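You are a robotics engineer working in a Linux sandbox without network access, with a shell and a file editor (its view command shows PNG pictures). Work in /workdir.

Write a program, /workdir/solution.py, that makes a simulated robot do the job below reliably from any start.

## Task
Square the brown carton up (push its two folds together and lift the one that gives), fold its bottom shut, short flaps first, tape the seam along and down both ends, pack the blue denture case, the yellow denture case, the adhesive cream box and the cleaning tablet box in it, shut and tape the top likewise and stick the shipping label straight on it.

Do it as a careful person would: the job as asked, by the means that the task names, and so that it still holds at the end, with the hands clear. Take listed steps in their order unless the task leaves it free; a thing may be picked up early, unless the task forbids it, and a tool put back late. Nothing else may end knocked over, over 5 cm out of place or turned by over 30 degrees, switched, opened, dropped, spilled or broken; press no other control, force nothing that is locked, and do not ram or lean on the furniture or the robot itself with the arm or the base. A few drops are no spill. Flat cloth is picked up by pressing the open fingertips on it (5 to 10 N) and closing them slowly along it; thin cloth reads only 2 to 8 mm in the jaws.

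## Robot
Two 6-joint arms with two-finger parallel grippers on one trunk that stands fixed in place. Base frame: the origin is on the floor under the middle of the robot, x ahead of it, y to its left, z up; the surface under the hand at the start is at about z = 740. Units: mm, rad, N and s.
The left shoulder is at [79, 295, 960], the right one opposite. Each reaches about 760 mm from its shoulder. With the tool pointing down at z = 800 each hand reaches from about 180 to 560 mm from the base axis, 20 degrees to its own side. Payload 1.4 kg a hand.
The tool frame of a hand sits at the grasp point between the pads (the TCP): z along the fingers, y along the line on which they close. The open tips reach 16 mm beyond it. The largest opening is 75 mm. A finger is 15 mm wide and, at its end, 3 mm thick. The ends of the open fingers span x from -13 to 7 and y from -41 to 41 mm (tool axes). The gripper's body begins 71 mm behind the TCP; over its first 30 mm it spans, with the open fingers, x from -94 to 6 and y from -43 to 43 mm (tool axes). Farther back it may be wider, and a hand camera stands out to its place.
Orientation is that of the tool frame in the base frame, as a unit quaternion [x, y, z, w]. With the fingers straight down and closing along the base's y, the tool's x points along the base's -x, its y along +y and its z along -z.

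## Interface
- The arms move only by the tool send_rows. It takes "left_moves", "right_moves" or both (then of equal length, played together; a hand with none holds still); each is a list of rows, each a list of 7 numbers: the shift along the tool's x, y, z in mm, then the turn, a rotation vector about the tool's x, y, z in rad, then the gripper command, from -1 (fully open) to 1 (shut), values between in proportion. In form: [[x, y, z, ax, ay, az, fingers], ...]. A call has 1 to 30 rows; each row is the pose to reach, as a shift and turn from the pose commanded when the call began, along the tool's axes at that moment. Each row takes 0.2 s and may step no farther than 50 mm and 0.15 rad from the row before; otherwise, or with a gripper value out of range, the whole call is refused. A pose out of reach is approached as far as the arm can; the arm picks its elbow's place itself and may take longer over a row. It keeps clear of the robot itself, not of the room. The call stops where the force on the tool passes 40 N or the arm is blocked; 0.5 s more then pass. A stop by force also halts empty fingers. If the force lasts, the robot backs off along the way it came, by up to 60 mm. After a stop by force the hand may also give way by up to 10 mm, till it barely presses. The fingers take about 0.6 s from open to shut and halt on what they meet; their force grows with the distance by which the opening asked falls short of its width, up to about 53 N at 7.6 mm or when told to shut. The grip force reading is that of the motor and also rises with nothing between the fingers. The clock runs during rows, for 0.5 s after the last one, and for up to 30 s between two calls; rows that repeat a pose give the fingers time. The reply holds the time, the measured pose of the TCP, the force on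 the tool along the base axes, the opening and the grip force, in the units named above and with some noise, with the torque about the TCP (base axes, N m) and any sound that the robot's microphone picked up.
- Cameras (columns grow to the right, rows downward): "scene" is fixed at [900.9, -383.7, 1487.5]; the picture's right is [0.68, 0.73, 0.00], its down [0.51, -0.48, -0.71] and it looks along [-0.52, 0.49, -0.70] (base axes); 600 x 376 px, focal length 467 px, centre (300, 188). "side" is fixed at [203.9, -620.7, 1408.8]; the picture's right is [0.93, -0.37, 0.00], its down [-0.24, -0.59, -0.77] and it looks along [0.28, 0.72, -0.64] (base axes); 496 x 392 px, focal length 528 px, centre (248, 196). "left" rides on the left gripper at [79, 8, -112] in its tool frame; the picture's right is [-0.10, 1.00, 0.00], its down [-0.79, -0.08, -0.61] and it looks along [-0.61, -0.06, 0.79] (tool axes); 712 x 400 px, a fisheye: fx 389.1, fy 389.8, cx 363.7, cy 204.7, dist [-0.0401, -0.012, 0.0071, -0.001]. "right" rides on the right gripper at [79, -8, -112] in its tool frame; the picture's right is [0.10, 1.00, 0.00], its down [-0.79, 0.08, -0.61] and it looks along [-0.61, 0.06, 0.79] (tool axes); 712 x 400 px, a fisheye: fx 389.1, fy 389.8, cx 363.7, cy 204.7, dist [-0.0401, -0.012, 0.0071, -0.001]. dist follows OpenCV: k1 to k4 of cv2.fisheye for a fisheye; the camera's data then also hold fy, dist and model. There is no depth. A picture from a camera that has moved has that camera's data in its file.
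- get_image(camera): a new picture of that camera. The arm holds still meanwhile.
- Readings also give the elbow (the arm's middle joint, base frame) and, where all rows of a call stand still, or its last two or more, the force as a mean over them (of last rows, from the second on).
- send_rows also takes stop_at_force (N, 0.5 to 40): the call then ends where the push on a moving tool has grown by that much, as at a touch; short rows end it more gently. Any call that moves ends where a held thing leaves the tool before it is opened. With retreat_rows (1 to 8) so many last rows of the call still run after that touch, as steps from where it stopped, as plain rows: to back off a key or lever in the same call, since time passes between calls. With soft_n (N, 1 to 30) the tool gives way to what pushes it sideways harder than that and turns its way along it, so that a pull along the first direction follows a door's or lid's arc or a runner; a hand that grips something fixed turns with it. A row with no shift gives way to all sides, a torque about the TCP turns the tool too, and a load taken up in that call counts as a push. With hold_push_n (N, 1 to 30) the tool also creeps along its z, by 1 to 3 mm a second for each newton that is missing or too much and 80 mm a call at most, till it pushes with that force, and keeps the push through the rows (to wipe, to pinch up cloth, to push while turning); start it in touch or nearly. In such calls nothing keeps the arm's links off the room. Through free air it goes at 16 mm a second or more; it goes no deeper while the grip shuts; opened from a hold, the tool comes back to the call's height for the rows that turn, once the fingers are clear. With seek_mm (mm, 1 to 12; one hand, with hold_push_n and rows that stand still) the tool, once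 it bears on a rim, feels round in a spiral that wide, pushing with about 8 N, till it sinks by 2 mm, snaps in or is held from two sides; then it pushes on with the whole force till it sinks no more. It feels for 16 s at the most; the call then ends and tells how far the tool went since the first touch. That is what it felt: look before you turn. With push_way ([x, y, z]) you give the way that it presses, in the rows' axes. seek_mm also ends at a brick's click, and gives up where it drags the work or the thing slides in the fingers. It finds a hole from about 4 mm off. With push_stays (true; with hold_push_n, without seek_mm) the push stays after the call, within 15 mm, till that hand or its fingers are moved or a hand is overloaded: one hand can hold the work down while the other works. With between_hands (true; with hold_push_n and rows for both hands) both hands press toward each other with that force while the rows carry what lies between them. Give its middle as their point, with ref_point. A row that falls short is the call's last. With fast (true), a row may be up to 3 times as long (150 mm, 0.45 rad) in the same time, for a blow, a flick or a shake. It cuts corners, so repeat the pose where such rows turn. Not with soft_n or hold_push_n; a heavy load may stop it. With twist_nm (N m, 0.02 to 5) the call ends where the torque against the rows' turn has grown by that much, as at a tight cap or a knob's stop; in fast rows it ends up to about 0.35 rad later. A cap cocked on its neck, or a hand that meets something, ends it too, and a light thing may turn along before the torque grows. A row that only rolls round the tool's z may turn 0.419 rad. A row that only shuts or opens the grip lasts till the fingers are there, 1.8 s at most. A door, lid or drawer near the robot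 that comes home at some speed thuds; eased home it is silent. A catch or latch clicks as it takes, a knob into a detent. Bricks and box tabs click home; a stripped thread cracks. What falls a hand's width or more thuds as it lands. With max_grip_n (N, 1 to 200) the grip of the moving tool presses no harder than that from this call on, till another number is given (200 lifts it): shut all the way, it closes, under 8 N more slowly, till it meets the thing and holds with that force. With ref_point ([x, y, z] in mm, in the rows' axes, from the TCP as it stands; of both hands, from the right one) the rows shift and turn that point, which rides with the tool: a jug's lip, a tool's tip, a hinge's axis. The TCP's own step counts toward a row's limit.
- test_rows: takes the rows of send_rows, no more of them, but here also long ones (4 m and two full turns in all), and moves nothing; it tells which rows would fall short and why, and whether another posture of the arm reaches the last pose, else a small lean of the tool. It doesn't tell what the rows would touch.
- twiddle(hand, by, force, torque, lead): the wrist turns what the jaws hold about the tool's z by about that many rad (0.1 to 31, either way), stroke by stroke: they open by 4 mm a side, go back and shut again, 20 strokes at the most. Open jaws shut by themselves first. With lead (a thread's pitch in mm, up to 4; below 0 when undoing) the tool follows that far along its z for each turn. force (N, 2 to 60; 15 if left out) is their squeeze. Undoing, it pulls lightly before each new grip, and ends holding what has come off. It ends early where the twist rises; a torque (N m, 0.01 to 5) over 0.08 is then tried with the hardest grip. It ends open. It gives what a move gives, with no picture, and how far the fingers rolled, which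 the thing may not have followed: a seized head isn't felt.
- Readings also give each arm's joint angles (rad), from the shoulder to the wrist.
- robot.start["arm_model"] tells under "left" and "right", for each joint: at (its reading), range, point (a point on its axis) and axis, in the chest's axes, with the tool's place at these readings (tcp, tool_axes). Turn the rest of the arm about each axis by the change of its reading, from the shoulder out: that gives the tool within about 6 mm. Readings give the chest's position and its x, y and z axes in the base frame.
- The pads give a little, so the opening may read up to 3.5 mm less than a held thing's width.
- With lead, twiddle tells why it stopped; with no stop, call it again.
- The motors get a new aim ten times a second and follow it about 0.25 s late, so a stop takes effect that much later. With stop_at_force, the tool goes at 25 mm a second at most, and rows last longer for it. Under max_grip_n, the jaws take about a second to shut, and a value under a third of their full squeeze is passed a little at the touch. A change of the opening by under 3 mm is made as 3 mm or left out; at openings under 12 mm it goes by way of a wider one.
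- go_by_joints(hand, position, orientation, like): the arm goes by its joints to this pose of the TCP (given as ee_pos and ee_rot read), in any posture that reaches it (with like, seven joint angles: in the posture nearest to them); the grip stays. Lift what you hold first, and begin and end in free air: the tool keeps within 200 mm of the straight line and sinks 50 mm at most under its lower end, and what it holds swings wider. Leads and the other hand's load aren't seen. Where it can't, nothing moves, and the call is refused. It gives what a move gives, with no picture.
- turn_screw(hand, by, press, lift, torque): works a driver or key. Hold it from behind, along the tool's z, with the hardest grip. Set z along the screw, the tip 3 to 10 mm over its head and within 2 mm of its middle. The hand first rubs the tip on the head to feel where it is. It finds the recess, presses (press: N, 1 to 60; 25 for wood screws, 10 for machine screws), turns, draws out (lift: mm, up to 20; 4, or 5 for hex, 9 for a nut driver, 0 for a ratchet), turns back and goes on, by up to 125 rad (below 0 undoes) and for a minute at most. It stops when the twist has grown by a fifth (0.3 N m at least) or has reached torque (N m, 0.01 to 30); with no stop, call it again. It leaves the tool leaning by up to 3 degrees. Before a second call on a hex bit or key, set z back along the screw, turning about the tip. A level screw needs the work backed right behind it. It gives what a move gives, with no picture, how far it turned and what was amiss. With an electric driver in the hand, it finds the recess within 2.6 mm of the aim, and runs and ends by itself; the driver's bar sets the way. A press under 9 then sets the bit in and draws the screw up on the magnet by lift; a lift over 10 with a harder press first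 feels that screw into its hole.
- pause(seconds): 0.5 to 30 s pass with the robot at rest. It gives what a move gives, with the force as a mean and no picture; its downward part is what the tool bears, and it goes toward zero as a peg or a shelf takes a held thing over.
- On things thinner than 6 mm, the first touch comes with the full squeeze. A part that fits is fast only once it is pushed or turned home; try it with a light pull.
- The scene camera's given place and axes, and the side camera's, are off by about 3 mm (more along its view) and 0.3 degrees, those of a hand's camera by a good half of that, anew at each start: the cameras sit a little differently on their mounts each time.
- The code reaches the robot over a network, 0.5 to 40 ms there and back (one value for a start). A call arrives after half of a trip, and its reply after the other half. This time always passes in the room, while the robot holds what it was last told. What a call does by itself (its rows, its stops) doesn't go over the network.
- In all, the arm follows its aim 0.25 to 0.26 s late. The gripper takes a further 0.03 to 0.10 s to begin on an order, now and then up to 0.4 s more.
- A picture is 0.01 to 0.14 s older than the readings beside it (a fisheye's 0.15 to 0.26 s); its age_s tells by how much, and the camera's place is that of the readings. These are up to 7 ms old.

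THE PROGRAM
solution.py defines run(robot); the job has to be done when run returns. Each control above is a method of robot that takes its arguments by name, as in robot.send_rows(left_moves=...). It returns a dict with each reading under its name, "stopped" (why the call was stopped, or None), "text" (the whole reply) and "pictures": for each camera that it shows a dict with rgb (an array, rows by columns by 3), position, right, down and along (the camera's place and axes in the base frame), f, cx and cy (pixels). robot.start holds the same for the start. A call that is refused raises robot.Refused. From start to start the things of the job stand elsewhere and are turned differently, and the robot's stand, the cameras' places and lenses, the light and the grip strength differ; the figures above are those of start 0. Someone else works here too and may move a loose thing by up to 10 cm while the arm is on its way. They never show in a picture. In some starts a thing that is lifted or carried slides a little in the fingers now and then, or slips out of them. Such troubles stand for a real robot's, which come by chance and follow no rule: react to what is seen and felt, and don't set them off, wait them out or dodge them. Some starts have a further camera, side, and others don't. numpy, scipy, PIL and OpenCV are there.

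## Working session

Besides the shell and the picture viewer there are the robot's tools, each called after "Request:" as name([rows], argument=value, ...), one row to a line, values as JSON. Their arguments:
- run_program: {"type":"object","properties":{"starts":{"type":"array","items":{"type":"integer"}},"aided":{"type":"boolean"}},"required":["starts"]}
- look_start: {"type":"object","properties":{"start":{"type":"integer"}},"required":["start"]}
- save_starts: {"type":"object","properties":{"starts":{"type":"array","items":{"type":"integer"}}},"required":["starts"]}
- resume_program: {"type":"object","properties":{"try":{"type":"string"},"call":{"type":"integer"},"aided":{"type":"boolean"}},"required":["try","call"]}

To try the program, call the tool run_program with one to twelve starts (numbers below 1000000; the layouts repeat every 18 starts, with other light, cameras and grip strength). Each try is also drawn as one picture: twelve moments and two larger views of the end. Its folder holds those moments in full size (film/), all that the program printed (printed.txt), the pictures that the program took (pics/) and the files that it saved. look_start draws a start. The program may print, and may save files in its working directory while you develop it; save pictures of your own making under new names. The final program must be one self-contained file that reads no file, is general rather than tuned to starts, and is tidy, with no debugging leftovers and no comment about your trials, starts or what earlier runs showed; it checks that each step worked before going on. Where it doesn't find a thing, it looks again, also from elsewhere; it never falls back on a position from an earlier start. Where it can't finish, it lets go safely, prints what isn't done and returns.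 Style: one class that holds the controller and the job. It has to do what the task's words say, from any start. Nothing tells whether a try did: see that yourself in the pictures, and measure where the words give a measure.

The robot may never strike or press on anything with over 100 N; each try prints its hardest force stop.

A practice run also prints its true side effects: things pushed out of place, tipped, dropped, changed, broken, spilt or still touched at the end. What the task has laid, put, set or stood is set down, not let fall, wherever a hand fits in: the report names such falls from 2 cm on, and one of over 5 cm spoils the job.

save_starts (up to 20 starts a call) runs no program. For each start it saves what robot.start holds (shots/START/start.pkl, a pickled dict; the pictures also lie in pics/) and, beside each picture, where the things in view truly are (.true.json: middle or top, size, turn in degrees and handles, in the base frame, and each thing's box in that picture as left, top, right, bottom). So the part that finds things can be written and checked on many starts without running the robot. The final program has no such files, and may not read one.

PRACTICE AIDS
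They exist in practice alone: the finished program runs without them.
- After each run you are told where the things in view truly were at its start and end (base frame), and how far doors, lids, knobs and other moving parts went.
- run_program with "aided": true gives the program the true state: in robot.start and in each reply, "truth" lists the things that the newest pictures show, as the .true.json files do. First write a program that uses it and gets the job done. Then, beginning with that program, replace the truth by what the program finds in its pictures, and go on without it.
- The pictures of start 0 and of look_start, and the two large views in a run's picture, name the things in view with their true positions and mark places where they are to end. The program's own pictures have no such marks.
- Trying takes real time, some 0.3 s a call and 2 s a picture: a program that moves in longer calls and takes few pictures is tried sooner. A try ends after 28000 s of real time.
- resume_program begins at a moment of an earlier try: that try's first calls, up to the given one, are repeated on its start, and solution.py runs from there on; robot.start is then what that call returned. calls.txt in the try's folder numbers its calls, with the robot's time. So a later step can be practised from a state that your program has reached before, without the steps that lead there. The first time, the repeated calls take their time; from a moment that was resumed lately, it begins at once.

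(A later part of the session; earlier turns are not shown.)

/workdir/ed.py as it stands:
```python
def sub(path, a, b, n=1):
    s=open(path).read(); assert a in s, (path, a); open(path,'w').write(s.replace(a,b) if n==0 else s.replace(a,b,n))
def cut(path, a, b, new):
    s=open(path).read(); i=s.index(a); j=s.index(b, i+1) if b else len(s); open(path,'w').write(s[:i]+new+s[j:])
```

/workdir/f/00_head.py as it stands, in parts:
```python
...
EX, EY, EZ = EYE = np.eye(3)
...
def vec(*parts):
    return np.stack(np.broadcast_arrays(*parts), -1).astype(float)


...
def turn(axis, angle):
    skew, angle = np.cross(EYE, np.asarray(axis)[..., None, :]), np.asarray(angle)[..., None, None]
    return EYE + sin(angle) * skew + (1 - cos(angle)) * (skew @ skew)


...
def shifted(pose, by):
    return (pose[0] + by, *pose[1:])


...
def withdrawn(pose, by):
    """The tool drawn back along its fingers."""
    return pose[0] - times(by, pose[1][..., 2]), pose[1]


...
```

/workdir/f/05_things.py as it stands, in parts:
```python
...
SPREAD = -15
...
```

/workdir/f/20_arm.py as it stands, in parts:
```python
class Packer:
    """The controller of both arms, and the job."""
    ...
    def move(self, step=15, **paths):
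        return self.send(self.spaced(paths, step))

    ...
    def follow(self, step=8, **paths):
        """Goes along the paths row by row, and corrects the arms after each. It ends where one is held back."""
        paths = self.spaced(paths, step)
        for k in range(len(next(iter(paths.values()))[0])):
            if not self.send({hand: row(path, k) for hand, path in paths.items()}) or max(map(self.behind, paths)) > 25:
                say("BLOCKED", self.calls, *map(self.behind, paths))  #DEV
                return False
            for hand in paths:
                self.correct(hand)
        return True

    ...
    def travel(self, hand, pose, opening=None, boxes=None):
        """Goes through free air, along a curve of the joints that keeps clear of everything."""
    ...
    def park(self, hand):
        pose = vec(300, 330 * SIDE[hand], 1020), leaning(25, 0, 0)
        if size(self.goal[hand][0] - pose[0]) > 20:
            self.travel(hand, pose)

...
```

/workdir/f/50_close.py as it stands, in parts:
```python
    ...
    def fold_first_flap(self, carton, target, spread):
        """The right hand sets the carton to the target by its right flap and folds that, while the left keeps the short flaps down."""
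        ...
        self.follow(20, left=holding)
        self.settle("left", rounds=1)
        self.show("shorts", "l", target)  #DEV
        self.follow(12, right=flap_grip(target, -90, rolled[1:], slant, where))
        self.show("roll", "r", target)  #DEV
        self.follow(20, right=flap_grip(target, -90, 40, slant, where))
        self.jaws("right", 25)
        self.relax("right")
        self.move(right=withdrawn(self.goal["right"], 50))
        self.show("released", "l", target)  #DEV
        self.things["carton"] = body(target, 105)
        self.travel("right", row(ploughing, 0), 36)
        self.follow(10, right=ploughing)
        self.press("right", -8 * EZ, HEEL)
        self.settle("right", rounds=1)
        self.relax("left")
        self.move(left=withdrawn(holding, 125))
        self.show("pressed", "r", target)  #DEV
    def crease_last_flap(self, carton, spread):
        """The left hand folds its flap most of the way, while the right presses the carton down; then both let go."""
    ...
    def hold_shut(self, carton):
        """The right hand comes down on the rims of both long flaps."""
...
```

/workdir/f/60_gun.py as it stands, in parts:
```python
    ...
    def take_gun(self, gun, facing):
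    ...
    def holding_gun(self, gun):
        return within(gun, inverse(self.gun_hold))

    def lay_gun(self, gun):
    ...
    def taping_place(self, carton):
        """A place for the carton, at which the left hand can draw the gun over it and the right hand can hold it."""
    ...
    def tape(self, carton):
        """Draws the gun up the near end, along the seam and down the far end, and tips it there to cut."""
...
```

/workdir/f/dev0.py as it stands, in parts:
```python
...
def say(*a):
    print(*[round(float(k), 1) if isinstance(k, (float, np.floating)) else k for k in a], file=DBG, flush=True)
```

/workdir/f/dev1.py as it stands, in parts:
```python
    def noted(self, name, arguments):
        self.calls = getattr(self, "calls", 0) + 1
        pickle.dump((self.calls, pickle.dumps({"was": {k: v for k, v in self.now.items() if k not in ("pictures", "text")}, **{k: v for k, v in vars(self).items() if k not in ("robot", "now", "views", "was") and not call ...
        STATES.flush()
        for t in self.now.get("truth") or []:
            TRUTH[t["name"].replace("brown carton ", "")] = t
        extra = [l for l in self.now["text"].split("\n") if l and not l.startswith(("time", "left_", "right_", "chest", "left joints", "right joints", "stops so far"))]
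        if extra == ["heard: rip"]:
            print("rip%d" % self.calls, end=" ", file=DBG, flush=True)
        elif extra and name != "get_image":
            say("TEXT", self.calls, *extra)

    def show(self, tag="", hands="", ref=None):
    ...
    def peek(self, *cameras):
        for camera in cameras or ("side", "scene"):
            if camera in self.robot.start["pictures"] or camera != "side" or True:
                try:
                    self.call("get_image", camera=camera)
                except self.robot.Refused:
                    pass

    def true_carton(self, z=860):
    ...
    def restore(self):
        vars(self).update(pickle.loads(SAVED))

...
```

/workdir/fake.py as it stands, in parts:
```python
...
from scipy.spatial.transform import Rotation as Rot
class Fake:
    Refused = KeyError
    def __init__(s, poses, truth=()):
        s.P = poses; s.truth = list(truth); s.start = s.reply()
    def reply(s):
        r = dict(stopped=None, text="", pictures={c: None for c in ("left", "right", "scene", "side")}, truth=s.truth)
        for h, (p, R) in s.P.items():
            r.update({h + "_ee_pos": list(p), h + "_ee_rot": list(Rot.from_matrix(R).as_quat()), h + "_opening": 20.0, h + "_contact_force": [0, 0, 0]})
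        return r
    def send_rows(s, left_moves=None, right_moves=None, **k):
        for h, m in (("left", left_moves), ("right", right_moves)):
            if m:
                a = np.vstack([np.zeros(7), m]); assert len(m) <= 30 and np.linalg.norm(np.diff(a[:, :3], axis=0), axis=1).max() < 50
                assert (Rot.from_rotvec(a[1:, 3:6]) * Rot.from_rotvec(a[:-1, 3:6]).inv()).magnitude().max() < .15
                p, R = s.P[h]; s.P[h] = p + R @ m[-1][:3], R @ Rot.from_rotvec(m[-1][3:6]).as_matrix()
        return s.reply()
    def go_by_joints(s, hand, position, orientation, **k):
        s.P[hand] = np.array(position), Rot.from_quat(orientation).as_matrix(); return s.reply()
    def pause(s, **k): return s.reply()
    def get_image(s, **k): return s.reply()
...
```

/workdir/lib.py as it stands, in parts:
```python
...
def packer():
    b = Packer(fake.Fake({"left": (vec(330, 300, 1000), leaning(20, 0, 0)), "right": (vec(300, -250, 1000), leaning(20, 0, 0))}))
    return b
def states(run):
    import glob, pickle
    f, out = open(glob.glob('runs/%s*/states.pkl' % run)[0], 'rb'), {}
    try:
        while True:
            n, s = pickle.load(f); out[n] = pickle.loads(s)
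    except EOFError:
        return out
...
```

```bash
cd /workdir && cat f/70_pack.py x5.py m.sh d.sh p.sh lib.py
```

```text
    # Packing

    def plan_carry(self, name, laying, bounds, boxes, slant):
        """The best way to pick a box up, with the jaws slanting by that much at most, and to bring it down the path that laying gives."""
        box, room, plans = self.things[name], self.room(name), []
        half, wide = box[2], min(75, 2 * box[2][1] + 24)
        for hand, facing, flip in itertools.product(HANDS, (0, 180), (0, 180)):
            def paths(along, lean, tilt, twist, *way):
                grip = tool_at(vec(along, 0, half[2] - 12 - abs(tilt) * half[1] / 90), turn(EY, lean) @ frame(-EZ, EY))
                taking = within((box[0], box[1] @ turn(EZ, facing + twist) @ turn(EX, tilt)), grip)
                laid = laying(flip, tilt, *way)
                return joined(withdrawn(taking, 60), taking, shifted(taking, 60 * EZ)), within(laid, grip), laid

            def score(along, lean, tilt, twist, *way):
                taking, placing, laid = paths(along, lean, tilt, twist, *way)
                corners = laid[0][..., None, :] + CORNERS * half @ back(laid[1]), np.zeros(8)
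                return least(self.gaps(self.spheres(hand, taking, wide), room, table=TABLE - 8).min(-1) - 2, 12,
                             3 * self.gaps(self.spheres(hand, placing, 2 * half[1] + 8), boxes, table=TABLE - 8).min(-1) - 3,
                             *(box_gap(corners, other).min((-1, -2)) + 4 for other in boxes)) \
                    - (abs(along) / 8 + abs(lean) / 30 + abs(tilt) / 4 + abs(twist) / 6)[:, 0]

            if size((box[0] - vec(60, 300 * SIDE[hand], 0))[:2]) < 720:
                way, best = search(score, (-15, 15), (-55, 55), (-slant, slant), (-12, 12), *bounds, crowd=64, rounds=10)
                plans.append((best, hand, *paths(*way)))
                self.last = getattr(self, "last", []) + [(round(best), hand[0], facing, flip, way.round())]  #DEV
        return max(plans, key=lambda plan: plan[0])

    def plan_packing(self, name, carton):
        (*slot, yaw, play), half, out = SLOTS[name], GOODS[name] / 2, np.linspace(0, 1, 6)

        def laying(flip, slant, tilt, pitch, slide, *entry):
            axes = turn(EZ, yaw + flip) @ spin(vec(tilt * (1 - out / 2), pitch, 0))
            low = np.maximum(apply(np.abs(axes), half)[..., 2] + 2, half[2] + (16 if slot[2] < -40 else 8))
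            places = times(1 - out, vec(*slot) + times(slide, turn(EZ, yaw)[:, 0])) + times(out, vec(*entry, 135))
            return within(carton, (places + times(low, EZ), axes))

        return self.plan_carry(name, laying, [(-27, 27), (-10, 10), (-play, play), (-50, 50), (-30, 30)], self.room(name, "carton") + walls(carton), 6)

    def plan_fetching(self, name, carton):
        """A way to set a box down beside the carton, where it is easier to take."""
        half = GOODS[name] / 2

        def laying(flip, slant, x, y, yaw):
            yaw = yaw + heading(vec(x - 60, y - 300 * np.sign(y - carton[0][1]), 0))
            return resting(vec(x, y, TABLE + vec(2, 60)), turn(EZ, yaw + flip) @ turn(EX, slant / 2), half)

        x, y = carton[0][:2]
        return self.plan_carry(name, laying, [(x - 60, x + 120), (y - 260, y + 260), (-30, 30)], [grown(box, 15) for box in self.room(name)], 20)

    def carry(self, name, plan):
        """Carries a box as planned; tells whether it stayed in the jaws."""
        _, hand, taking, placing, laid = plan
        half = GOODS[name] / 2
        self.park(OTHER[hand])
        self.travel(hand, row(taking, 0), min(75, 2 * half[1] + 24))
        self.follow(20, **{hand: withdrawn(row(taking, 1), 22)})
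        self.move(5, **{hand: row(taking, 1)})
        self.settle(hand, rounds=1)
        self.show("at " + name, hand[0], self.things[name])  #DEV
        held = abs(self.jaws(hand, 0, max_grip_n=12) - 2 * half[1]) < 9
        say("width", self.now[hand + "_opening"], self.now[hand + "_grip_force"])  #DEV
        if not held:
            self.jaws(hand, 75)
            self.move(**{hand: row(taking, 0)})
            return False
        del self.things[name]
        self.carried[hand] = np.c_[within(within(inverse(row(placing, 0)), row(laid, 0)), (CORNERS * (half - 8), EYE))[0], np.full(8, 12)]
        self.move(**{hand: row(taking, 2)})
        self.travel(hand, row(placing, -1))
        held = self.now[hand + "_opening"] > 2 * half[1] - 9
        if held:
            self.settle(hand, rounds=1)
            for k in range(len(rows(placing)[0]) - 2, -1, -1):
                self.move(9, **{hand: row(placing, k)})
                k or self.show("down", hand[0]) or say("     item", vec(*TRUTH[name]["centre"]) - row(laid, k)[0], TRUTH[name]["tilt"])  #DEV
            self.peek("scene", hand)  #DEV
            self.jaws(hand, 2 * half[1] + 8, max_grip_n=200)
            self.move(12, **{hand: placing})
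        self.carried[hand] = np.zeros((0, 4))
        return held

    def pack(self):
        for name in GOODS:
            for _ in range(2):
                carton = self.true_carton(790)
                self.things["carton"] = body(carton, 118)
                self.things[name] = vec(*TRUTH[name]["centre"]), turn(EZ, TRUTH[name]["yaw"]), GOODS[name] / 2
                say(name, (self.things[name][0] - carton[0]) @ carton[1], TRUTH[name]["tilt"], wrap(TRUTH[name]["yaw"] - heading(carton[1][:, 0]), 180), "carton", carton[0], heading(carton[1][:, 0]))  #DEV
                if box_gap((self.things[name][0][None], 0), self.things["carton"]) < 0:
                    del self.things[name]
                    break
                plan = self.plan_packing(name, carton)
                say("plan", plan[:2])  #DEV
                self.carry(name, plan)


def run(robot):
    b = Packer(robot); b.restore()
    b.bench = vec(394, 110, 740), turn(EZ, 4)
    for old, new in zip(("blue", "yellow", "tablets", "cream"), GOODS):
        b.things[new] = b.things.pop(old)
    carton = b.true_box()
    carton = within(carton, (np.zeros(3), turn(EZ, 180 * (carton[1][1, 1] < 0))))
    b.tumble(carton, vec(340, 50, 790), 180, 180, (0, -30), 35)
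    b.spread_long_flaps(b.true_carton(790))
    b.pack()
    b.fold_short_flaps(b.true_carton(790), SPREAD)
    close(b)

def close(b):
    carton = b.true_carton(790)
    target = b.taping_place(carton)
    b.fold_first_flap(carton, target, SPREAD)
    b.crease_last_flap(target, SPREAD)
    b.hold_shut(b.true_carton(790))
    gun = vec(427, 358, 769), turn(EZ, -51)
    b.take_gun(gun, 1)
    b.follow(15, left=shifted(b.goal["left"], 45 * EZ))
    b.tape(b.true_carton(790))
    b.travel("left", shifted(b.holding_gun(gun), 50 * EZ))
    b.lay_gun(gun)
    b.park("right")
    b.peek()
#!/bin/bash
# dev build: m.sh exp.py [run call]   (with run and call, b.restore() takes up the controller's state of that moment)
cd /workdir; cat f/0*.py f/dev0.py f/1*.py f/2*.py f/dev1.py f/[3-8]*.py "$1" > solution.py 2>/dev/null
[ -n "$2" ] && python3 - "$2" "$3" >> solution.py <<'PY'
import pickle, sys, glob
f = open(glob.glob('runs/%s*/states.pkl' % sys.argv[1])[0], 'rb')
while True:
    n, state = pickle.load(f)
    if n == int(sys.argv[2]):
        print("\nSAVED =", repr(state)); break
PY
python3 -m py_compile solution.py
#!/bin/bash
d=$(ls -d /workdir/runs/*/ | sort | tail -${2:-1}); for x in $d; do echo $x; sed -E 's/  +/ /g; s/\.0([], ])/\1/g; s/\.([] ])/\1/g; s/\[ /[/g; s/ \]/]/g; s/, / /g' $x/dbg.txt | cut -c1-${1:-200}; done
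#!/bin/bash
# p.sh n cols scale : montage of the last n pictures of the latest run
d=$(ls -d /workdir/runs/*/ | sort | tail -1); python3 /workdir/mont.py /workdir/v/a.png ${2:-3} ${3:-0.9} $(ls $d/pics/*${4}.png | sort -V | tail -$1)
"""Loads the dev build for offline tests."""
import sys, subprocess, json
import fake
import solution as S
from solution import *
S.DBG = sys.stdout
def packer():
    b = Packer(fake.Fake({"left": (vec(330, 300, 1000), leaning(20, 0, 0)), "right": (vec(300, -250, 1000), leaning(20, 0, 0))}))
    return b
def states(run):
    import glob, pickle
    f, out = open(glob.glob('runs/%s*/states.pkl' % run)[0], 'rb'), {}
    try:
        while True:
            n, s = pickle.load(f); out[n] = pickle.loads(s)
    except EOFError:
        return out
def truth(s):
    import glob
    T = {}
    for f in glob.glob('shots/%d/pics/*.true.json' % s):
        t = json.load(open(f))
        for x in (t if isinstance(t, list) else t['things']): T[x['name'].replace('brown carton ', '')] = x
    return T
def flat_of(T):
    f = T['front bottom flap']; v = vec(*f['axis']) * (1, 1, 0); v = unit(v); u = np.cross(v, EZ); c = vec(*f['pivot']) + 48 * u - 70 * v; c[2] = 740
    return c, turn(EZ, heading(u))
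def layout(s):
    b = packer(); T = truth(s); flat = flat_of(T)
    for n in GOODS:
        b.things[n] = vec(*T[n]['centre']), turn(EZ, T[n]['yaw']), GOODS[n] / 2
    L = T['shipping label']; R = turn(EZ, L['yaw']); d = R[:, 1] * np.sign(R[:, 1] @ flat[1][:, 0])
    b.label = vec(*L['centre']), turn(EZ, heading(d))
    b.things['feeder'] = within(b.label, (vec(13, 0, -37), EYE, vec(72, 60, 38)))
    g = T.get('red tape gun'); b.gun = (vec(*g['centre']), turn(EZ, g['yaw'])) if g else within(flat, (vec(45, 282, 29), turn(EZ, 5)))
    b.things['gun'] = (*b.gun, vec(153, 62, 29))
    b.things['wall'] = within(flat, (vec(0, 885, 400), EYE, vec(2000, 500, 1000)))
    b.things['leaflet'] = within(flat, (vec(380, 0, 130), EYE, vec(100, 400, 135)))
    b.flat = flat
    return b
```

Request:
resume_program(try="067_start5", call=452, aided=true)

```text
start 5: the program ran to its end; ended at 958 s after 335 calls; force stops 1, the hardest at 71 N; side effects: none; picture: runs/072_start5/film.png
truly, at the start (base frame, mm): blue denture case middle [568.0, 219.0, 758.0], turned -82.0 degrees; brown carton inside top [348.0, 178.0, 813.0], turned -86.0 degrees; yellow denture case middle [569.0, 84.0, 758.0], turned 11.0 degrees; adhesive cream box middle [366.0, -171.0, 752.0], turned 144.0 degrees; cleaning tablet box middle [573.0, -31.0, 757.0], turned -102.0 degrees; shipping label middle [530.0, -160.0, 815.0], turned -86.0 degrees; brown carton left bottom flap middle [308.0, 200.0, 748.0], turned to 0.0 degrees (shut 90.0, open 0.0); brown carton left wall middle [388.0, 206.0, 748.0], turned to 2.0 degrees (shut 90.0, open 0.0); brown carton front bottom flap middle [306.0, 175.0, 742.0], turned to 0.0 degrees (shut 90.0, open 0.0); brown carton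 left top flap middle [468.0, 211.0, 748.0], turned to 0.0 degrees (shut 90.0, open 0.0); brown carton front top flap middle [474.0, 187.0, 742.0], turned to 0.0 degrees (shut 90.0, open 0.0); brown carton back bottom flap middle [316.0, 35.0, 751.0], turned to 0.0 degrees (shut 90.0, open 0.0); brown carton back wall middle [400.0, 41.0, 751.0], turned to 178.0 degrees (shut 90.0, open 0.0); red tape gun middle [418.0, 395.0, 769.0], turned 9.0 degrees; brown carton right bottom flap middle [322.0, 10.0, 744.0], turned to -0.0 degrees (shut 90.0, open 0.0); brown carton right wall middle [402.0, 16.0, 744.0], turned to 2.0 degrees (shut 90.0, open 0.0)
truly, at the end (base frame, mm): brown carton middle [273.0, 186.0, 790.0], turned 24.0 degrees; blue denture case middle [351.0, 158.0, 765.0], turned 112.0 degrees; yellow denture case middle [309.0, 82.0, 764.0], turned 34.0 degrees; adhesive cream box middle [306.0, 113.0, 794.0], turned 115.0 degrees; shipping label middle [530.0, -160.0, 815.0], turned -86.0 degrees; red tape gun middle [429.0, 374.0, 769.0], turned -45.0 degrees; brown carton right wall middle [394.0, 162.0, 790.0], turned to 87.5 degrees (shut 90.0, open 0.0); brown carton front top flap middle [270.0, 193.0, 873.0], turned to -12.0 degrees (shut 90.0, open 0.0); brown carton right top flap middle [363.0, 146.0, 844.0], turned to 74.4 degrees (shut 90.0, open 0.0); brown carton right bottom flap middle [362.0, 146.0, 746.0], turned to 89.7 degrees (shut 90.0, open 0.0); brown carton front bottom flap middle [288.0, 153.0, 742.0], turned to 89.9 degrees (shut 90.0, open 0.0); brown carton left top flap middle [248.0, 97.0, 845.0], turned to 72.5 degrees (shut 90.0, open 0.0); brown carton back top flap middle [338.0, 58.0, 874.0], turned to 1.2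 degrees (shut 90.0, open 0.0); brown carton back wall middle [338.0, 58.0, 790.0], turned to 92.5 degrees (shut 90.0, open 0.0); brown carton left wall middle [217.0, 82.0, 790.0], turned to 87.5 degrees (shut 90.0, open 0.0); carton leaflet middle [718.0, 204.0, 873.0], turned -86.0 degrees
truly, parts that move: brown carton left bottom flap turns from 90 (shut) to 0 (open) degrees: 0 at the start, 0 to 89.9 on the way, 89.8 at the end; brown carton left wall turns from 90 (shut) to 0 (open) degrees: 2 at the start, 2 to 87.5 on the way, 87.5 at the end; brown carton front bottom flap turns from 90 (shut) to 0 (open) degrees: 0 at the start, 0 to 90.2 on the way, 89.9 at the end; brown carton left top flap turns from 90 (shut) to 0 (open) degrees: 0 at the start, -0.1 to 122 on the way, 72.5 at the end; brown carton front top flap turns from 90 (shut) to 0 (open) degrees: 0 at the start, -40.9 to 1 on the way, -12 at the end; brown carton back bottom flap turns from 90 (shut) to 0 (open) degrees: 0 at the start, 0 to 90.2 on the way, 89.9 at the end; brown carton back wall turns from 90 (shut) to 0 (open) degrees: 178 at the start, 92.5 to 178 on the way, 92.5 at the end; brown carton right bottom flap turns from 90 (shut) to 0 (open) degrees: -0 at the start, -0 to 89.9 on the way, 89.7 at the end
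```

```bash
cd /workdir && ./d.sh 250 | sed -E 's/ [a-zA-Z]bf=(90|89)//g; s/ lw=87//; s/ \[[0-9 ]*748\] [0-9]* t90//' | grep -v -E " at |width|down|item"
```

```text
/workdir/runs/072_start5/
tumble [40.1 52 185.3 43.1 159.9] 25.5
  461 180 [742 838] [0.3 -8.2 0.8] [-1.4 6.5 1.7]
  462 180 [749 846] [1 -7.8 1.1] [-2 7.7 1.2]
  463 180 [747 845] [2.1 -8.7 -0.2] [-3 7.6 0.7]
  464 180 [748 847] [2.6 -8 -0.2] [-3.6 7.6 0.6]
  465 180 [748 847] [3.4 -7 0.7] [-3.7 8 0.2]
  466 180 [748 846] [4.1 -7.1 -0.1] [-4.7 6.7 0.5]
  467 180 [742 838] [5.3 -7.7 -1.1] [-5.1 6.3 0.5]
pair left [-0 0.1 0.7] 20.0
pair right [37.6 -0.4 -0.2] 19.0
pair left [0 -0 0.5] 20.0
pair right [37.7 -0.1 -0.3] 19.0
477 spread btf=-39 Ftf=-40 |l [2.4 95.6 76.5] e [2.4 1.5 1.8] 0.6 F [-1.7 -7.4 -6] |r [9.9 -100.8 79.3] e [0.3 -4.5 2.1] 2 F [0.4 1.1 0.6]
480 spread btf=-14 Ftf=-15
blue denture case [282.9 -10.4 -32] 0 59 carton [341.6 48.1 790] 39.0
plan (np.float64(3.783231346840139) 'left')
blue denture case [54 16.7 -25] 0 88 carton [341.6 48.1 790] 39.0
yellow denture case [199.4 -115.2 -32] 0 -28 carton [341.6 48.1 790] 39.0
plan (np.float64(-10.803519646008299) 'left')
yellow denture case [-22.4 -28.3 -25] 5 8 carton [341.6 47.1 790] 39.0
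cleaning tablet box [130.7 -206.3 -33] 0 39 carton [341.6 47.1 790] 39.0
plan (np.float64(5.196975997964355) 'right')
cleaning tablet box [-37.7 36.9 -26] 0 7 carton [341.6 47.1 790] 39.0
adhesive cream box [-118.2 -184.9 -38] 0 -75 carton [341.6 47.1 790] 39.0
plan (np.float64(11.87209853308462) 'right')
adhesive cream box [-10.3 3.2 4] 5 85.9 carton [341 47 790] 39.1
pair left [-5.7 -15.3 -86.1 4.1 -3.5] 14.6
pair right [6.4 23.8 116.6 1.5 7.4] 12.5
pair left [-3.7 -17.7 -89.1 -6 -7.5] 14.1
pair right [13.4 13 148.5 -13.1 11] 12.7
590 short 121 btf=-14 Ftf=-15 ltf=122 rtf=125 t90 |l [49.8 14.9 18.6] e [-3.4 14.9 -4.3] 3.2 F [1.8 0.8 -0.9] |r [-56 -1.4 20.8] e [-2.9 -1.4 -2.1] 1.2 F [-2.5 -1.5 -1.7]
591 shorts free btf=-14 Ftf=-15 ltf=72 rtf=74 t90
station [-6.9 -63.1 27.4] [391.5 46.6 790] 1.0
long [72 -62.1 -29.8 4.7 26.2] 8.3
600 gripped btf=-14 Ftf=-15 ltf=72 rtf=74 t90 |r [-48.4 -82.9 90.8] e [-1.6 -0.7 -2.7] 0.5 F [-1.4 -0.1 -0]
603 set btf=-14 Ftf=-15 ltf=72 rtf=74 |r [-47.6 -83.1 90.4] e [-0.8 -0.9 -3.1] 0.4 F [2 -0.8 -0.9]
612 shorts btf=-14 Ftf=-15 ltf=93 rtf=98 |l [-0.6 25 43.6] e [-0.6 -1.3 -0.4] 0.5 F [-0.8 -1.1 -0]
630 roll btf=55 Ftf=-15 ltf=92 rtf=97 [390 49 749] 27 t89 |r [-45.8 -30 74.9] e [1 0.5 1.2] 0.5 F [-2 1.4 0.4]
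635 released btf=25 Ftf=-15 ltf=91 rtf=96 |l [-1.5 19.8 45.3] e [-1.5 -6.4 1.3] 1.4 F [-0.6 0 0.1]
BLOCKED 648 26.6
650 pressed Ftf=-11 ltf=72 rtf=93 |r [9 18.2 -2.9] e [-46 28.2 -49.9] 11.5 F [-1.4 0.1 -1.4]
second [1.1 -2.3 33.8 3 -4.8] 17.5
BLOCKED 652 2.9 90.5
BLOCKED 653 2.5 90.8
BLOCKED 654 2.4 90.8
654 push -19 Ftf=-11 ltf=72 rtf=89 |l [54.6 94.6 101.1] e [-0.4 2.3 -0.5] 0.3 F [0.2 0.1 -0] |r [-1.1 13.2 -23.2] e [-56.1 23.2 -70.2] 14.9 F [-0.7 -0.5 -0.3]
BLOCKED 655 4 90.8
BLOCKED 656 18.4 90.7
BLOCKED 657 18.5 90.8
657 push 10 Ftf=-11 ltf=72 rtf=89 |l [57.5 42.5 108.7] e [2.5 -19.4 3.2] 4.7 F [0.3 0.1 0.6] |r [-1.1 13.2 -23.2] e [-56.1 23.2 -70.2] 14.9 F [-0.7 -0.5 -0.3]
BLOCKED 658 16 90.8
BLOCKED 659 10.1 90.8
BLOCKED 660 4.8 90.9
660 push 41 btf=-3 Ftf=-11 ltf=72 rtf=88 |l [55.6 29.1 91.5] e [0.6 -4.7 -2] 1.7 F [-0 -0.9 -1.2] |r [-1.1 13 -23.5] e [-56.1 23 -70.5] 14.9 F [-0.7 -0.5 -0.2]
BLOCKED 661 4.3 91.3
BLOCKED 662 6.3 91.5
BLOCKED 663 9.3 91.7
663 push 72 btf=-6 Ftf=-11 ltf=72 rtf=74 [317 113 751] 30 t92 |l [53.1 24 64.2] e [-1.9 8.2 -4.6] 1.4 F [0.1 -1.2 -2.1] |r [-1.2 10.9 -25.1] e [-56.2 20.9 -72.1] 15.2 F [-0.7 -0.2 0.4]
666 creased Ftf=-11 ltf=72 rtf=74 |r [54.5 -13.3 120.7] e [-0.5 -1.3 -3.4] 0.3 F [0.1 -0.1 0.2]
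TEXT 669 right hand out of reach approached as far as the arm can: row 11 (row 11: the arm would meet the other arm; short by 10 mm and 0 rad)
TEXT 670 right hand out of reach approached as far as the arm can: row 1 (row 1: the arm would meet the other arm; short by 9 mm and 0.017 rad)
BLOCKED 670 0.0
TEXT 671 right hand out of reach approached as far as the arm can: row 1 (row 1: the arm would meet the other arm; short by 37 mm and 0.122 rad)
TEXT 672 right hand out of reach approached as far as the arm can: row 1 (row 1: the arm would meet the other arm; short by 37 mm and 0.122 rad)
672 hold Ftf=-11 ltf=72 rtf=74 |r [47 13.9 119] e [0 0 0] 0 F [-0.7 -0.9 1]
TEXT 673 left hand out of reach approached as far as the arm can: row 1 (row 1: the arm would meet the other arm; short by 7 mm and 0.07 rad)
BLOCKED 693 25.4
BLOCKED 701 25.5
travel left -25 [11 55 84 36 0 -31 -68]
TEXT 709 the left forearm leant on something up to 43 N hardest press of base trunk or arm so far: 34 N stopped in row 17 (left hand): the arm was blocked (forearm on something outside); the commanded pose is now the measured one
TEXT 710 hardest press of base trunk or arm so far: 34 N
TEXT 711 the left forearm leant on something up to 35 N hardest press of base trunk or arm so far: 34 N
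BLOCKED 711 43.3
711 tape Ftf=-11 ltf=72 rtf=74 |l [-108.3 -92.8 310] e [4.7 -28.4 57.1] 9.6 F [-0.8 2.9 -3.6]
TEXT 712 the left forearm leant on something up to 45 N hardest press of base trunk or arm so far: 43 N stopped in row 1 (left hand): the arm was blocked (forearm on something outside); the commanded pose is now the measured one
TEXT 713 the left forearm leant on something up to 11 N hardest press of base trunk or arm so far: 43 N
BLOCKED 713 0.0
713 tape Ftf=-11 ltf=72 rtf=74 |l [-105.3 -91.8 295.8] e [0 0 0] 0 F [-0.2 -4.8 -6.1]
TEXT 714 the left forearm leant on something up to 16 N hardest press of base trunk or arm so far: 43 N
BLOCKED 714 50.6
714 tape Ftf=-11 ltf=72 rtf=74 |l [-83.7 -102.9 342.1] e [23.5 -15.2 61.1] 10.3 F [0.6 -1 -4]
TEXT 715 the left forearm leant on something up to 31 N hardest press of base trunk or arm so far: 43 N
BLOCKED 715 48.5
715 tape Ftf=-11 ltf=72 rtf=74 |l [-80.9 -101.3 323.4] e [28.2 -18.7 57.4] 10.5 F [-0.5 3.2 -3.7]
TEXT 716 the left forearm leant on something up to 47 N hardest press of base trunk or arm so far: 47 N stopped in row 2 (left hand): the arm was blocked (forearm on something outside); the commanded pose is now the measured one
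TEXT 717 the left forearm leant on something up to 18 N hardest press of base trunk or arm so far: 47 N
BLOCKED 717 0.0
717 tape Ftf=-11 ltf=72 rtf=74 |l [-97.9 -98.5 293.2] e [0 0 0] 0 F [0 -5.5 -5.8]
TEXT 718 the left forearm leant on something up to 19 N hardest press of base trunk or arm so far: 47 N
BLOCKED 718 39.4
718 tape Ftf=-11 ltf=72 rtf=74 |l [-102.6 -106.1 317] e [-0 -18.8 54.1] 8.7 F [-0.7 7.3 -3.1]
TEXT 719 the left forearm leant on something up to 34 N hardest press of base trunk or arm so far: 47 N
BLOCKED 719 36.1
719 tape Ftf=-11 ltf=72 rtf=74 |l [-107.1 -99.2 282] e [-3.6 -23.2 48] 7.8 F [-0 11.2 -1.8]
TEXT 720 the left forearm leant on something up to 41 N hardest press of base trunk or arm so far: 47 N stopped in row 2 (left hand): the arm was blocked (forearm on something outside); the commanded pose is now the measured one
TEXT 721 the left forearm leant on something up to 14 N hardest press of base trunk or arm so far: 47 N
BLOCKED 721 0.0
721 tape Ftf=-11 ltf=72 rtf=74 |l [-102.9 -81.3 222] e [0 0 0] 0 F [0.2 -3.5 -6.2]
TEXT 722 hardest press of base trunk or arm so far: 47 N
TEXT 723 hardest press of base trunk or arm so far: 47 N
TEXT 724 hardest press of base trunk or arm so far: 47 N
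TEXT 725 hardest press of base trunk or arm so far: 47 N
TEXT 726 hardest press of base trunk or arm so far: 47 N
TEXT 727 hardest press of base trunk or arm so far: 47 N
TEXT 728 hardest press of base trunk or arm so far: 47 N
TEXT 729 hardest press of base trunk or arm so far: 47 N
TEXT 730 hardest press of base trunk or arm so far: 47 N
TEXT 731 hardest press of base trunk or arm so far: 47 N
TEXT 732 hardest press of base trunk or arm so far: 47 N
TEXT 733 hardest press of base trunk or arm so far: 47 N
733 tape Ftf=-11 ltf=72 rtf=74 |l [-40.4 -0 60.3] e [-0.4 -0 -1.7] 1.2 F [0.8 -0.3 -5.8]
TEXT 734 hardest press of base trunk or arm so far: 47 N
TEXT 735 hardest press of base trunk or arm so far: 47 N
TEXT 736 hardest press of base trunk or arm so far: 47 N
TEXT 737 hardest press of base trunk or arm so far: 47 N
TEXT 738 hardest press of base trunk or arm so far: 47 N
TEXT 739 hardest press of base trunk or arm so far: 47 N
TEXT 740 hardest press of base trunk or arm so far: 47 N
TEXT 741 hardest press of base trunk or arm so far: 47 N
TEXT 742 hardest press of base trunk or arm so far: 47 N
TEXT 743 hardest press of base trunk or arm so far: 47 N
TEXT 744 hardest press of base trunk or arm so far: 47 N
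TEXT 745 hardest press of base trunk or arm so far: 47 N
TEXT 746 hardest press of base trunk or arm so far: 47 N
TEXT 747 hardest press of base trunk or arm so far: 47 N
TEXT 748 hardest press of base trunk or arm so far: 47 N
TEXT 749 hardest press of base trunk or arm so far: 47 N
TEXT 750 hardest press of base trunk or arm so far: 47 N
TEXT 751 hardest press of base trunk or arm so far: 47 N
TEXT 752 hardest press of base trunk or arm so far: 47 N
TEXT 753 hardest press of base trunk or arm so far: 47 N
TEXT 754 hardest press of base trunk or arm so far: 47 N
TEXT 755 hardest press of base trunk or arm so far: 47 N
TEXT 756 hardest press of base trunk or arm so far: 47 N
756 tape btf=-7 Ftf=-11 ltf=72 rtf=74 |l [89.9 -0.6 59.3] e [1.9 -0.6 -2.7] 1.8 F [-0.9 -0.5 -5.8]
TEXT 757 hardest press of base trunk or arm so far: 47 N
TEXT 758 hardest press of base trunk or arm so far: 47 N
BLOCKED 758 59.0
TEXT 759 hardest press of base trunk or arm so far: 47 N
TEXT 760 hardest press of base trunk or arm so far: 47 N
760 tape Ftf=-11 ltf=72 rtf=74 |l [97.6 -4.7 83.6] e [0.6 -4.7 17.6] 1 F [-0.6 -0.4 -4.7]
TEXT 761 hardest press of base trunk or arm so far: 47 N
TEXT 762 hardest press of base trunk or arm so far: 47 N
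762 tape Ftf=-11 ltf=72 rtf=74 |l [113.4 0.4 63.5] e [-2.6 0.4 1.5] 0.6 F [-0.4 -0 -4.8]
TEXT 763 hardest press of base trunk or arm so far: 47 N
763 tape Ftf=-11 ltf=72 rtf=74 |l [118.7 -0.7 38.7] e [2.7 -0.7 0.7] 0.4 F [-0.5 -0 -4.7]
TEXT 764 hardest press of base trunk or arm so far: 47 N
764 tape Ftf=-11 ltf=72 rtf=74 |l [74.1 13.2 44.9] e [-34.9 13.2 8.9] 9 F [-1.8 -0.3 -5.1]
TEXT 765 hardest press of base trunk or arm so far: 47 N
TEXT 766 hardest press of base trunk or arm so far: 47 N
TEXT 767 hardest press of base trunk or arm so far: 47 N
TEXT 768 hardest press of base trunk or arm so far: 47 N
768 tape Ftf=-11 ltf=72 rtf=74 |l [81.9 0.6 -9.1] e [-27.1 0.6 0.9] 6.1 F [-0.7 -0.5 -4.4]
TEXT 769 hardest press of base trunk or arm so far: 47 N
TEXT 770 hardest press of base trunk or arm so far: 47 N
TEXT 771 hardest press of base trunk or arm so far: 47 N
TEXT 772 hardest press of base trunk or arm so far: 47 N
TEXT 773 hardest press of base trunk or arm so far: 47 N
TEXT 774 hardest press of base trunk or arm so far: 47 N
774 tape btf=1 Ftf=-11 ltf=72 rtf=74 |l [86 -0 -12.8] e [-32 -0 -0.8] 5.9 F [-0 0.4 -4.7]
TEXT 775 hardest press of base trunk or arm so far: 47 N
TEXT 776 hardest press of base trunk or arm so far: 47 N
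TEXT 777 hardest press of base trunk or arm so far: 47 N
BLOCKED 777 25.4
TEXT 778 hardest press of base trunk or arm so far: 47 N
TEXT 779 hardest press of base trunk or arm so far: 47 N
TEXT 780 hardest press of base trunk or arm so far: 47 N
TEXT 781 hardest press of base trunk or arm so far: 47 N
```

View /workdir/runs/072_start5/film.png

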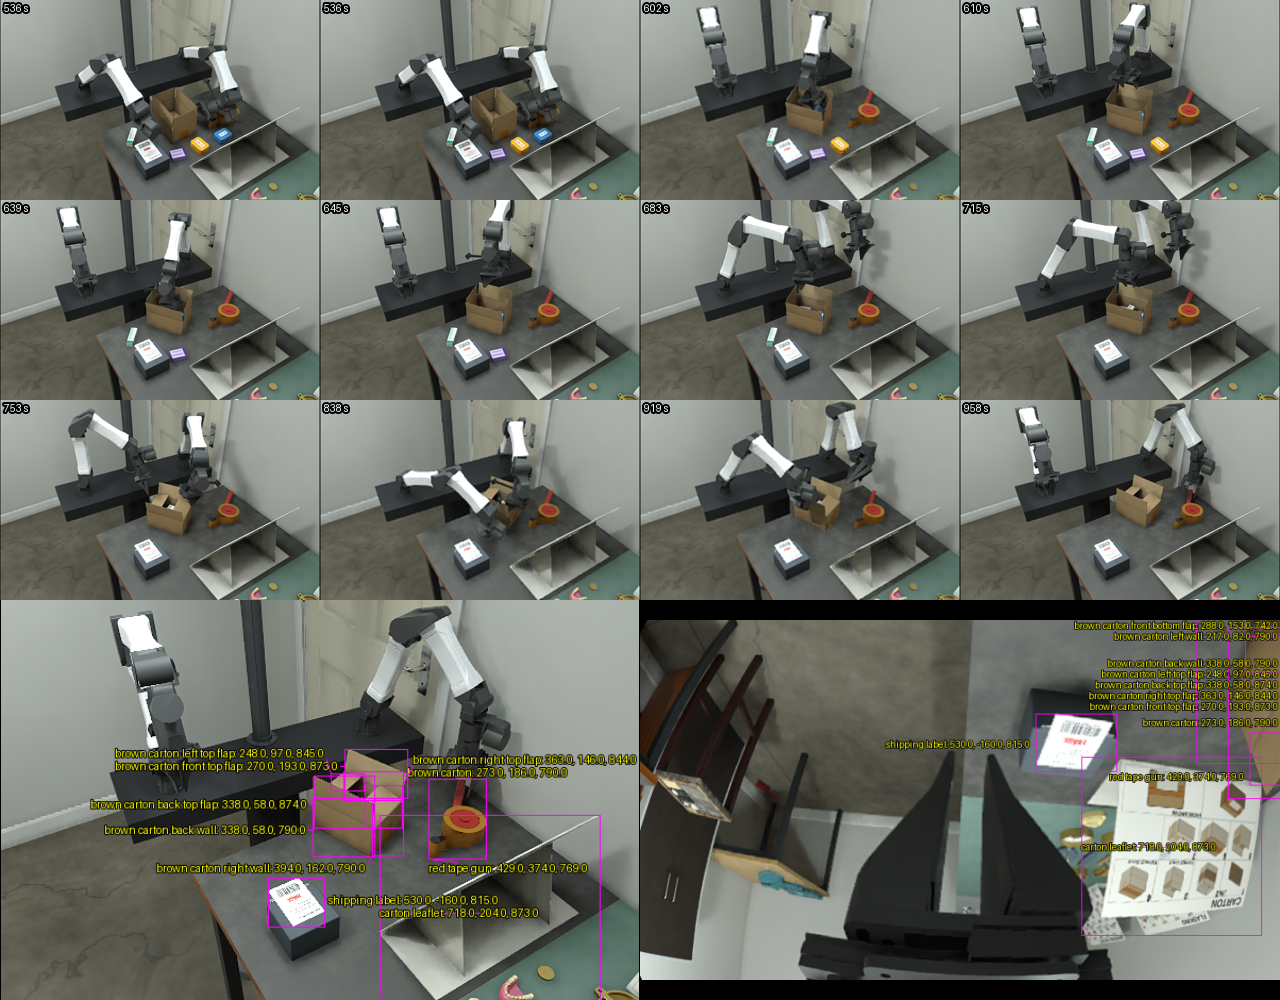

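```bash
cd /workdir && cat > t_st.py <<'EOF'
from lib import *
import sys
st = states(sys.argv[1]); b = packer()
for n in range(int(sys.argv[2]), int(sys.argv[3]) + 1):
    if n not in st: continue
    vars(b).update(st[n]); b.now = st[n]['was']
    b.show("", sys.argv[4] if len(sys.argv) > 4 else "lr", (vec(*map(float, sys.argv[5].split(',')[:3])), turn(EZ, float(sys.argv[5].split(',')[3]))) if len(sys.argv) > 5 else None)
EOF
python3 t_st.py 072 630 650 lr 391.5,46.6,790,27.4 | sed -E 's/  +/ /g; s/ [a-zA-Z]bf=(90|89)//g; s/ lw=87//'
```

```text
630 btf=55 Ftf=-15 ltf=92 rtf=97 [390.0, 49.0, 749.0] 27 t89 |l [-0.4 20.6 45. ] e [-0.4 -5.6 1. ] 1.3 F [-0.8 -0.1 0.4] |r [-45.9 -30. 74.9] e [1. 0.5 1.2] 0.5 F [-2. 1.4 0.4]
631 btf=51 Ftf=-15 ltf=91 rtf=96 [388.0, 51.0, 748.0] 27 t90 |l [-0.6 20.6 45.2] e [-0.6 -5.6 1.2] 1.2 F [-0.7 -0.3 -0. ] |r [-45.9 -31.4 75.9] e [ 1. 2.2 -1.2] 0.3 F [-2.1 1.1 0.6]
632 btf=45 Ftf=-15 ltf=91 rtf=96 [388.0, 51.0, 748.0] 27 t90 |l [-1. 20.5 45.2] e [-1. -5.8 1.2] 1.2 F [-0.6 -0.2 0.2] |r [-46.6 -34.6 79.6] e [ 0.3 2.1 -1. ] 0.5 F [-2.5 0.8 1.1]
633 btf=40 Ftf=-15 ltf=91 rtf=96 [387.0, 50.0, 748.0] 27 t90 |l [-1.3 20.2 45.1] e [-1.3 -6. 1.1] 1.2 F [-0.6 -0.1 0.2] |r [-46.8 -38.4 82.1] e [ 0.1 1.4 -1.9] 0.4 F [-2.5 0.6 0.7]
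634 btf=28 Ftf=-15 ltf=91 rtf=96 [387.0, 50.0, 748.0] 27 t90 |l [-1.1 20.2 45. ] e [-1.1 -6.1 1. ] 1.3 F [-0.7 0.1 0.6] |r [-48. -39.8 85.1] e [-1.1 -0.1 1. ] 0.3 F [-1.9 0.5 0.3]
635 btf=25 Ftf=-15 ltf=91 rtf=96 [387.0, 50.0, 748.0] 27 t90 |l [-1.5 19.8 45.3] e [-1.5 -6.4 1.3] 1.4 F [-0.6 0. 0.1] |r [-92.9 -30.9 95. ] e [ 1.5 -1.1 -0.9] 0.4 F [-0.4 0. -1.2]
636 btf=19 Ftf=-20 ltf=73 rtf=87 [409.0, 27.0, 748.0] 43 t90 |l [10.1 7.6 52. ] e [ 10.2 -18.6 8. ] 4.5 F [-1.9 1.6 0.7] |r [ 61.1 -76.8 107.4] e [ 6.2 -4.3 -2.1] 1.8 F [-0.9 0.7 -0. ]
637 btf=19 Ftf=-20 ltf=73 rtf=87 [409.0, 27.0, 748.0] 43 t90 |l [10.1 7.7 52. ] e [ 10.1 -18.5 8. ] 4.5 F [-1.9 1.6 0.7] |r [ 60.8 -76. 107. ] e [ 5.9 -3.5 -2.5] 1.5 F [-0.5 0.7 -0.2]
638 btf=20 Ftf=-19 ltf=74 rtf=89 [406.0, 28.0, 748.0] 43 t90 |l [ 8. 10.7 50.9] e [ 8.1 -15.6 6.9] 3.6 F [-1.6 0.8 0.1] |r [ 54.4 -74.1 102.9] e [-0.5 -9.5 -2.3] 1.5 F [-0.9 2.4 -0.6]
639 btf=20 Ftf=-17 ltf=74 rtf=93 [393.0, 37.0, 748.0] 42 t90 |l [ 4.2 17.1 47.8] e [ 4.2 -9.2 3.8] 2.0 F [-1.2 -0.3 -0.1] |r [ 55. -58.6 101.3] e [ 0. -2. 0.4] 0.3 F [-0.8 2.4 -0.6]
640 btf=20 Ftf=-17 ltf=74 rtf=94 [384.0, 45.0, 748.0] 42 t90 |l [ 2.9 18.5 47.3] e [ 2.9 -7.7 3.3] 1.5 F [-1. -0.7 -0.6] |r [ 53.5 -47.7 95.7] e [-1.5 0.9 -0.9] 0.2 F [-1. 2. -0.3]
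641 btf=20 Ftf=-17 ltf=74 rtf=94 [384.0, 45.0, 748.0] 42 t90 |l [ 2.9 18.5 47.2] e [ 2.9 -7.7 3.2] 1.6 F [-1. -0.6 -0.3] |r [ 57.4 -45.9 95.1] e [ 2.5 -4.4 3.1] 0.6 F [-0.5 3.5 -1.3]
642 btf=20 Ftf=-17 ltf=74 rtf=95 [370.0, 59.0, 748.0] 43 t90 |l [ 1.8 20.1 47. ] e [ 1.8 -6.1 3. ] 1.1 F [-0.8 -1.1 -0.9] |r [ 54.5 -31. 84.5] e [-0.4 3.5 -3. ] 0.3 F [-1.4 1.8 -0. ]
643 btf=20 Ftf=-17 ltf=74 rtf=95 [369.0, 59.0, 748.0] 43 t90 |l [ 1.8 20.1 46.9] e [ 1.8 -6.1 2.9] 1.1 F [-0.8 -1.1 -0.8] |r [ 55.9 -30.6 80.9] e [ 0.9 -2.1 0.3] 0.3 F [-0.7 2.7 -0.5]
644 btf=20 Ftf=-17 ltf=74 rtf=95 [368.0, 61.0, 748.0] 44 t90 |l [ 1.8 20.3 46.9] e [ 1.8 -5.9 2.9] 1.1 F [-0.8 -1.1 -0.9] |r [ 58.5 -28.6 77.6] e [ 3.5 -6.1 4.1] 1.1 F [-1.2 4.4 -1.7]
645 btf=20 Ftf=-17 ltf=74 rtf=95 [368.0, 61.0, 748.0] 44 t90 |l [ 1.8 20.3 46.9] e [ 1.8 -5.9 2.9] 1.1 F [-0.8 -1.1 -0.9] |r [ 59.3 -27.5 76.4] e [ 4.3 -8.5 9.3] 1.4 F [-0.8 6.8 -3.3]
646 btf=20 Ftf=-17 ltf=74 rtf=95 [368.0, 61.0, 748.0] 44 t90 |l [ 1.8 20.4 46.9] e [ 1.9 -5.8 2.9] 1.1 F [-0.8 -1.2 -0.9] |r [ 67.9 -27.4 68.3] e [ 12.9 -11.9 7.8] 3.4 F [-2.9 8.8 -4.5]
647 btf=20 Ftf=-17 ltf=74 rtf=95 [366.0, 62.0, 748.0] 43 t90 |l [ 1.2 22.3 46.9] e [ 1.2 -3.9 2.9] 0.9 F [-0.8 -1.6 -1. ] |r [ 65.4 -26.8 64.2] e [ 10.4 -15.8 8.7] 2.9 F [-3.3 12.2 -6.3]
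648 btf=20 Ftf=-17 ltf=74 rtf=95 [366.0, 62.0, 748.0] 43 t90 |l [ 1.2 22.3 46.8] e [ 1.2 -3.9 2.8] 0.9 F [-0.8 -1.6 -1. ] |r [ 69.4 -26.7 61.5] e [ 14.4 -20.2 10.9] 3.6 F [-2.8 13.6 -7.3]
649 btf=-10 Ftf=-2 ltf=72 rtf=96 t90 |l [-1.5 26.6 46.6] e [-1.5 0.4 2.6] 0.7 F [-0.4 -2.6 -2. ] |r [44.1 0. 37.7] e [-10.9 10.1 -9.3] 3.0 F [-3.7 7.6 -9.4]
650 Ftf=-11 ltf=72 rtf=93 [314.0, 116.0, 748.0] 32 t90 |l [ 8.5 88.7 149.7] e [-1.8 0.5 -2.4] 0.4 F [ 0.1 0. -0. ] |r [ 9. 18.2 -2.9] e [-46. 28.3 -49.9] 11.5 F [-1.4 0.1 -1.4]
```

```bash
cd /workdir && python3 - <<'EOF'
from ed import *
sub('f/50_close.py', 'self.move(right=withdrawn(self.goal["right"], 50))\n        self.show("released"', 'self.move(right=withdrawn(self.goal["right"], 90))\n        self.show("released"')
sub('f/dev1.py', '"stops so far"))]', '"stops so far", "hardest press"))]')
sub('f/20_arm.py', '''                say("BLOCKED", self.calls, *map(self.behind, paths))  #DEV
''', '''                say("BLOCKED", self.calls, *map(self.behind, paths))  #DEV
                if getattr(self, "strict", 0) and "truth" in self.now and not hasattr(self.robot, "fake"): self.show("", "lr"); self.peek(); raise SystemError("blocked")  #DEV
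''')
EOF
grep -n "class Fake" -A6 fake.py | head -20
cat > x7.py <<'EOF'


def run(robot):
    b = Packer(robot); b.restore(); b.strict = 1
    carton = b.true_carton(790)
    target = b.taping_place(carton)
    b.fold_first_flap(carton, target, SPREAD)
    b.crease_last_flap(target, SPREAD)
    b.hold_shut(b.true_carton(790))
    gun = vec(427, 358, 769), turn(EZ, -51)
    b.take_gun(gun, 1)
    b.follow(15, left=shifted(b.goal["left"], 45 * EZ))
    b.tape(b.true_carton(790))
    b.travel("left", shifted(b.holding_gun(gun), 50 * EZ))
    b.lay_gun(gun)
    b.park("right")
    b.peek()
EOF
sed -i 's/^class Fake:/class Fake:\n    fake = 1/' fake.py; ./m.sh x7.py 072 591
```

```text
4:class Fake:
5-    Refused = KeyError
6-    def __init__(s, poses, truth=()):
7-        s.P = poses; s.truth = list(truth); s.start = s.reply()
8-    def reply(s):
9-        r = dict(stopped=None, text="", pictures={c: None for c in ("left", "right", "scene", "side")}, truth=s.truth)
10-        for h, (p, R) in s.P.items():
```

Request:
resume_program(try="072_start5", call=591, aided=true)

```text
start 5: the program ran to its end; ended at 922 s after 145 calls; force stops 1, the hardest at 40 N; side effects: none; picture: runs/073_start5/film.png
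truly, at the start (base frame, mm): blue denture case middle [568.0, 219.0, 758.0], turned -82.0 degrees; brown carton inside top [348.0, 178.0, 813.0], turned -86.0 degrees; yellow denture case middle [569.0, 84.0, 758.0], turned 11.0 degrees; adhesive cream box middle [366.0, -171.0, 752.0], turned 144.0 degrees; cleaning tablet box middle [573.0, -31.0, 757.0], turned -102.0 degrees; shipping label middle [530.0, -160.0, 815.0], turned -86.0 degrees; brown carton left bottom flap middle [308.0, 200.0, 748.0], turned to 0.0 degrees (shut 90.0, open 0.0); brown carton left wall middle [388.0, 206.0, 748.0], turned to 2.0 degrees (shut 90.0, open 0.0); brown carton front bottom flap middle [306.0, 175.0, 742.0], turned to 0.0 degrees (shut 90.0, open 0.0); brown carton left top flap middle [468.0, 211.0, 748.0], turned to 0.0 degrees (shut 90.0, open 0.0); brown carton front top flap middle [474.0, 187.0, 742.0], turned to 0.0 degrees (shut 90.0, open 0.0); brown carton back bottom flap middle [316.0, 35.0, 751.0], turned to 0.0 degrees (shut 90.0, open 0.0); brown carton back wall middle [400.0, 41.0, 751.0], turned to 178.0 degrees (shut 90.0, open 0.0); red tape gun middle [418.0, 395.0, 769.0], turned 9.0 degrees; brown carton right bottom flap middle [322.0, 10.0, 744.0], turned to -0.0 degrees (shut 90.0, open 0.0); brown carton right wall middle [402.0, 16.0, 744.0], turned to 2.0 degrees (shut 90.0, open 0.0)
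truly, at the end (base frame, mm): brown carton middle [449.0, 40.0, 790.0], turned 36.0 degrees; blue denture case middle [530.0, 28.0, 765.0], turned 121.0 degrees; yellow denture case middle [495.0, -49.0, 765.0], turned 46.0 degrees; adhesive cream box middle [485.0, -17.0, 794.0], turned 126.0 degrees; cleaning tablet box middle [438.0, -8.0, 764.0], turned -137.0 degrees; shipping label middle [530.0, -160.0, 815.0], turned -86.0 degrees; red tape gun middle [422.0, 356.0, 769.0], turned -47.0 degrees; brown carton front top flap middle [449.0, 40.0, 874.0], turned to 0.1 degrees (shut 90.0, open 0.0); brown carton left wall middle [415.0, -73.0, 790.0], turned to 87.3 degrees (shut 90.0, open 0.0); brown carton left top flap middle [443.0, -51.0, 837.0], turned to 84.9 degrees (shut 90.0, open 0.0); carton leaflet middle [718.0, 204.0, 873.0], turned -86.0 degrees; brown carton right wall middle [572.0, 41.0, 790.0], turned to 87.3 degrees (shut 90.0, open 0.0); brown carton right top flap middle [544.0, 19.0, 835.0], turned to 88.7 degrees (shut 90.0, open 0.0); label feeder middle [556.0, -158.0, 777.0], turned -86.0 degrees; brown carton back top flap middle [522.0, -49.0, 860.0], turned to 52.2 degrees (shut 90.0, open 0.0); brown carton right bottom flap middle [544.0, 19.0, 746.0], turned to 89.7 degrees (shut 90.0, open 0.0)
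truly, parts that move: brown carton left bottom flap turns from 90 (shut) to 0 (open) degrees: 0 at the start, 0 to 89.9 on the way, 89.8 at the end; brown carton left wall turns from 90 (shut) to 0 (open) degrees: 2 at the start, 2 to 87.3 on the way, 87.3 at the end; brown carton front bottom flap turns from 90 (shut) to 0 (open) degrees: 0 at the start, 0 to 90.2 on the way, 89.9 at the end; brown carton left top flap turns from 90 (shut) to 0 (open) degrees: 0 at the start, -0.1 to 122 on the way, 84.9 at the end; brown carton front top flap turns from 90 (shut) to 0 (open) degrees: 0 at the start, -40.9 to 7.8 on the way, 0.1 at the end; brown carton back bottom flap turns from 90 (shut) to 0 (open) degrees: 0 at the start, 0 to 90.2 on the way, 90 at the end; brown carton back wall turns from 90 (shut) to 0 (open) degrees: 178 at the start, 92.7 to 178 on the way, 92.7 at the end; brown carton right bottom flap turns from 90 (shut) to 0 (open) degrees: -0 at the start, -0 to 89.9 on the way, 89.7 at the end
```

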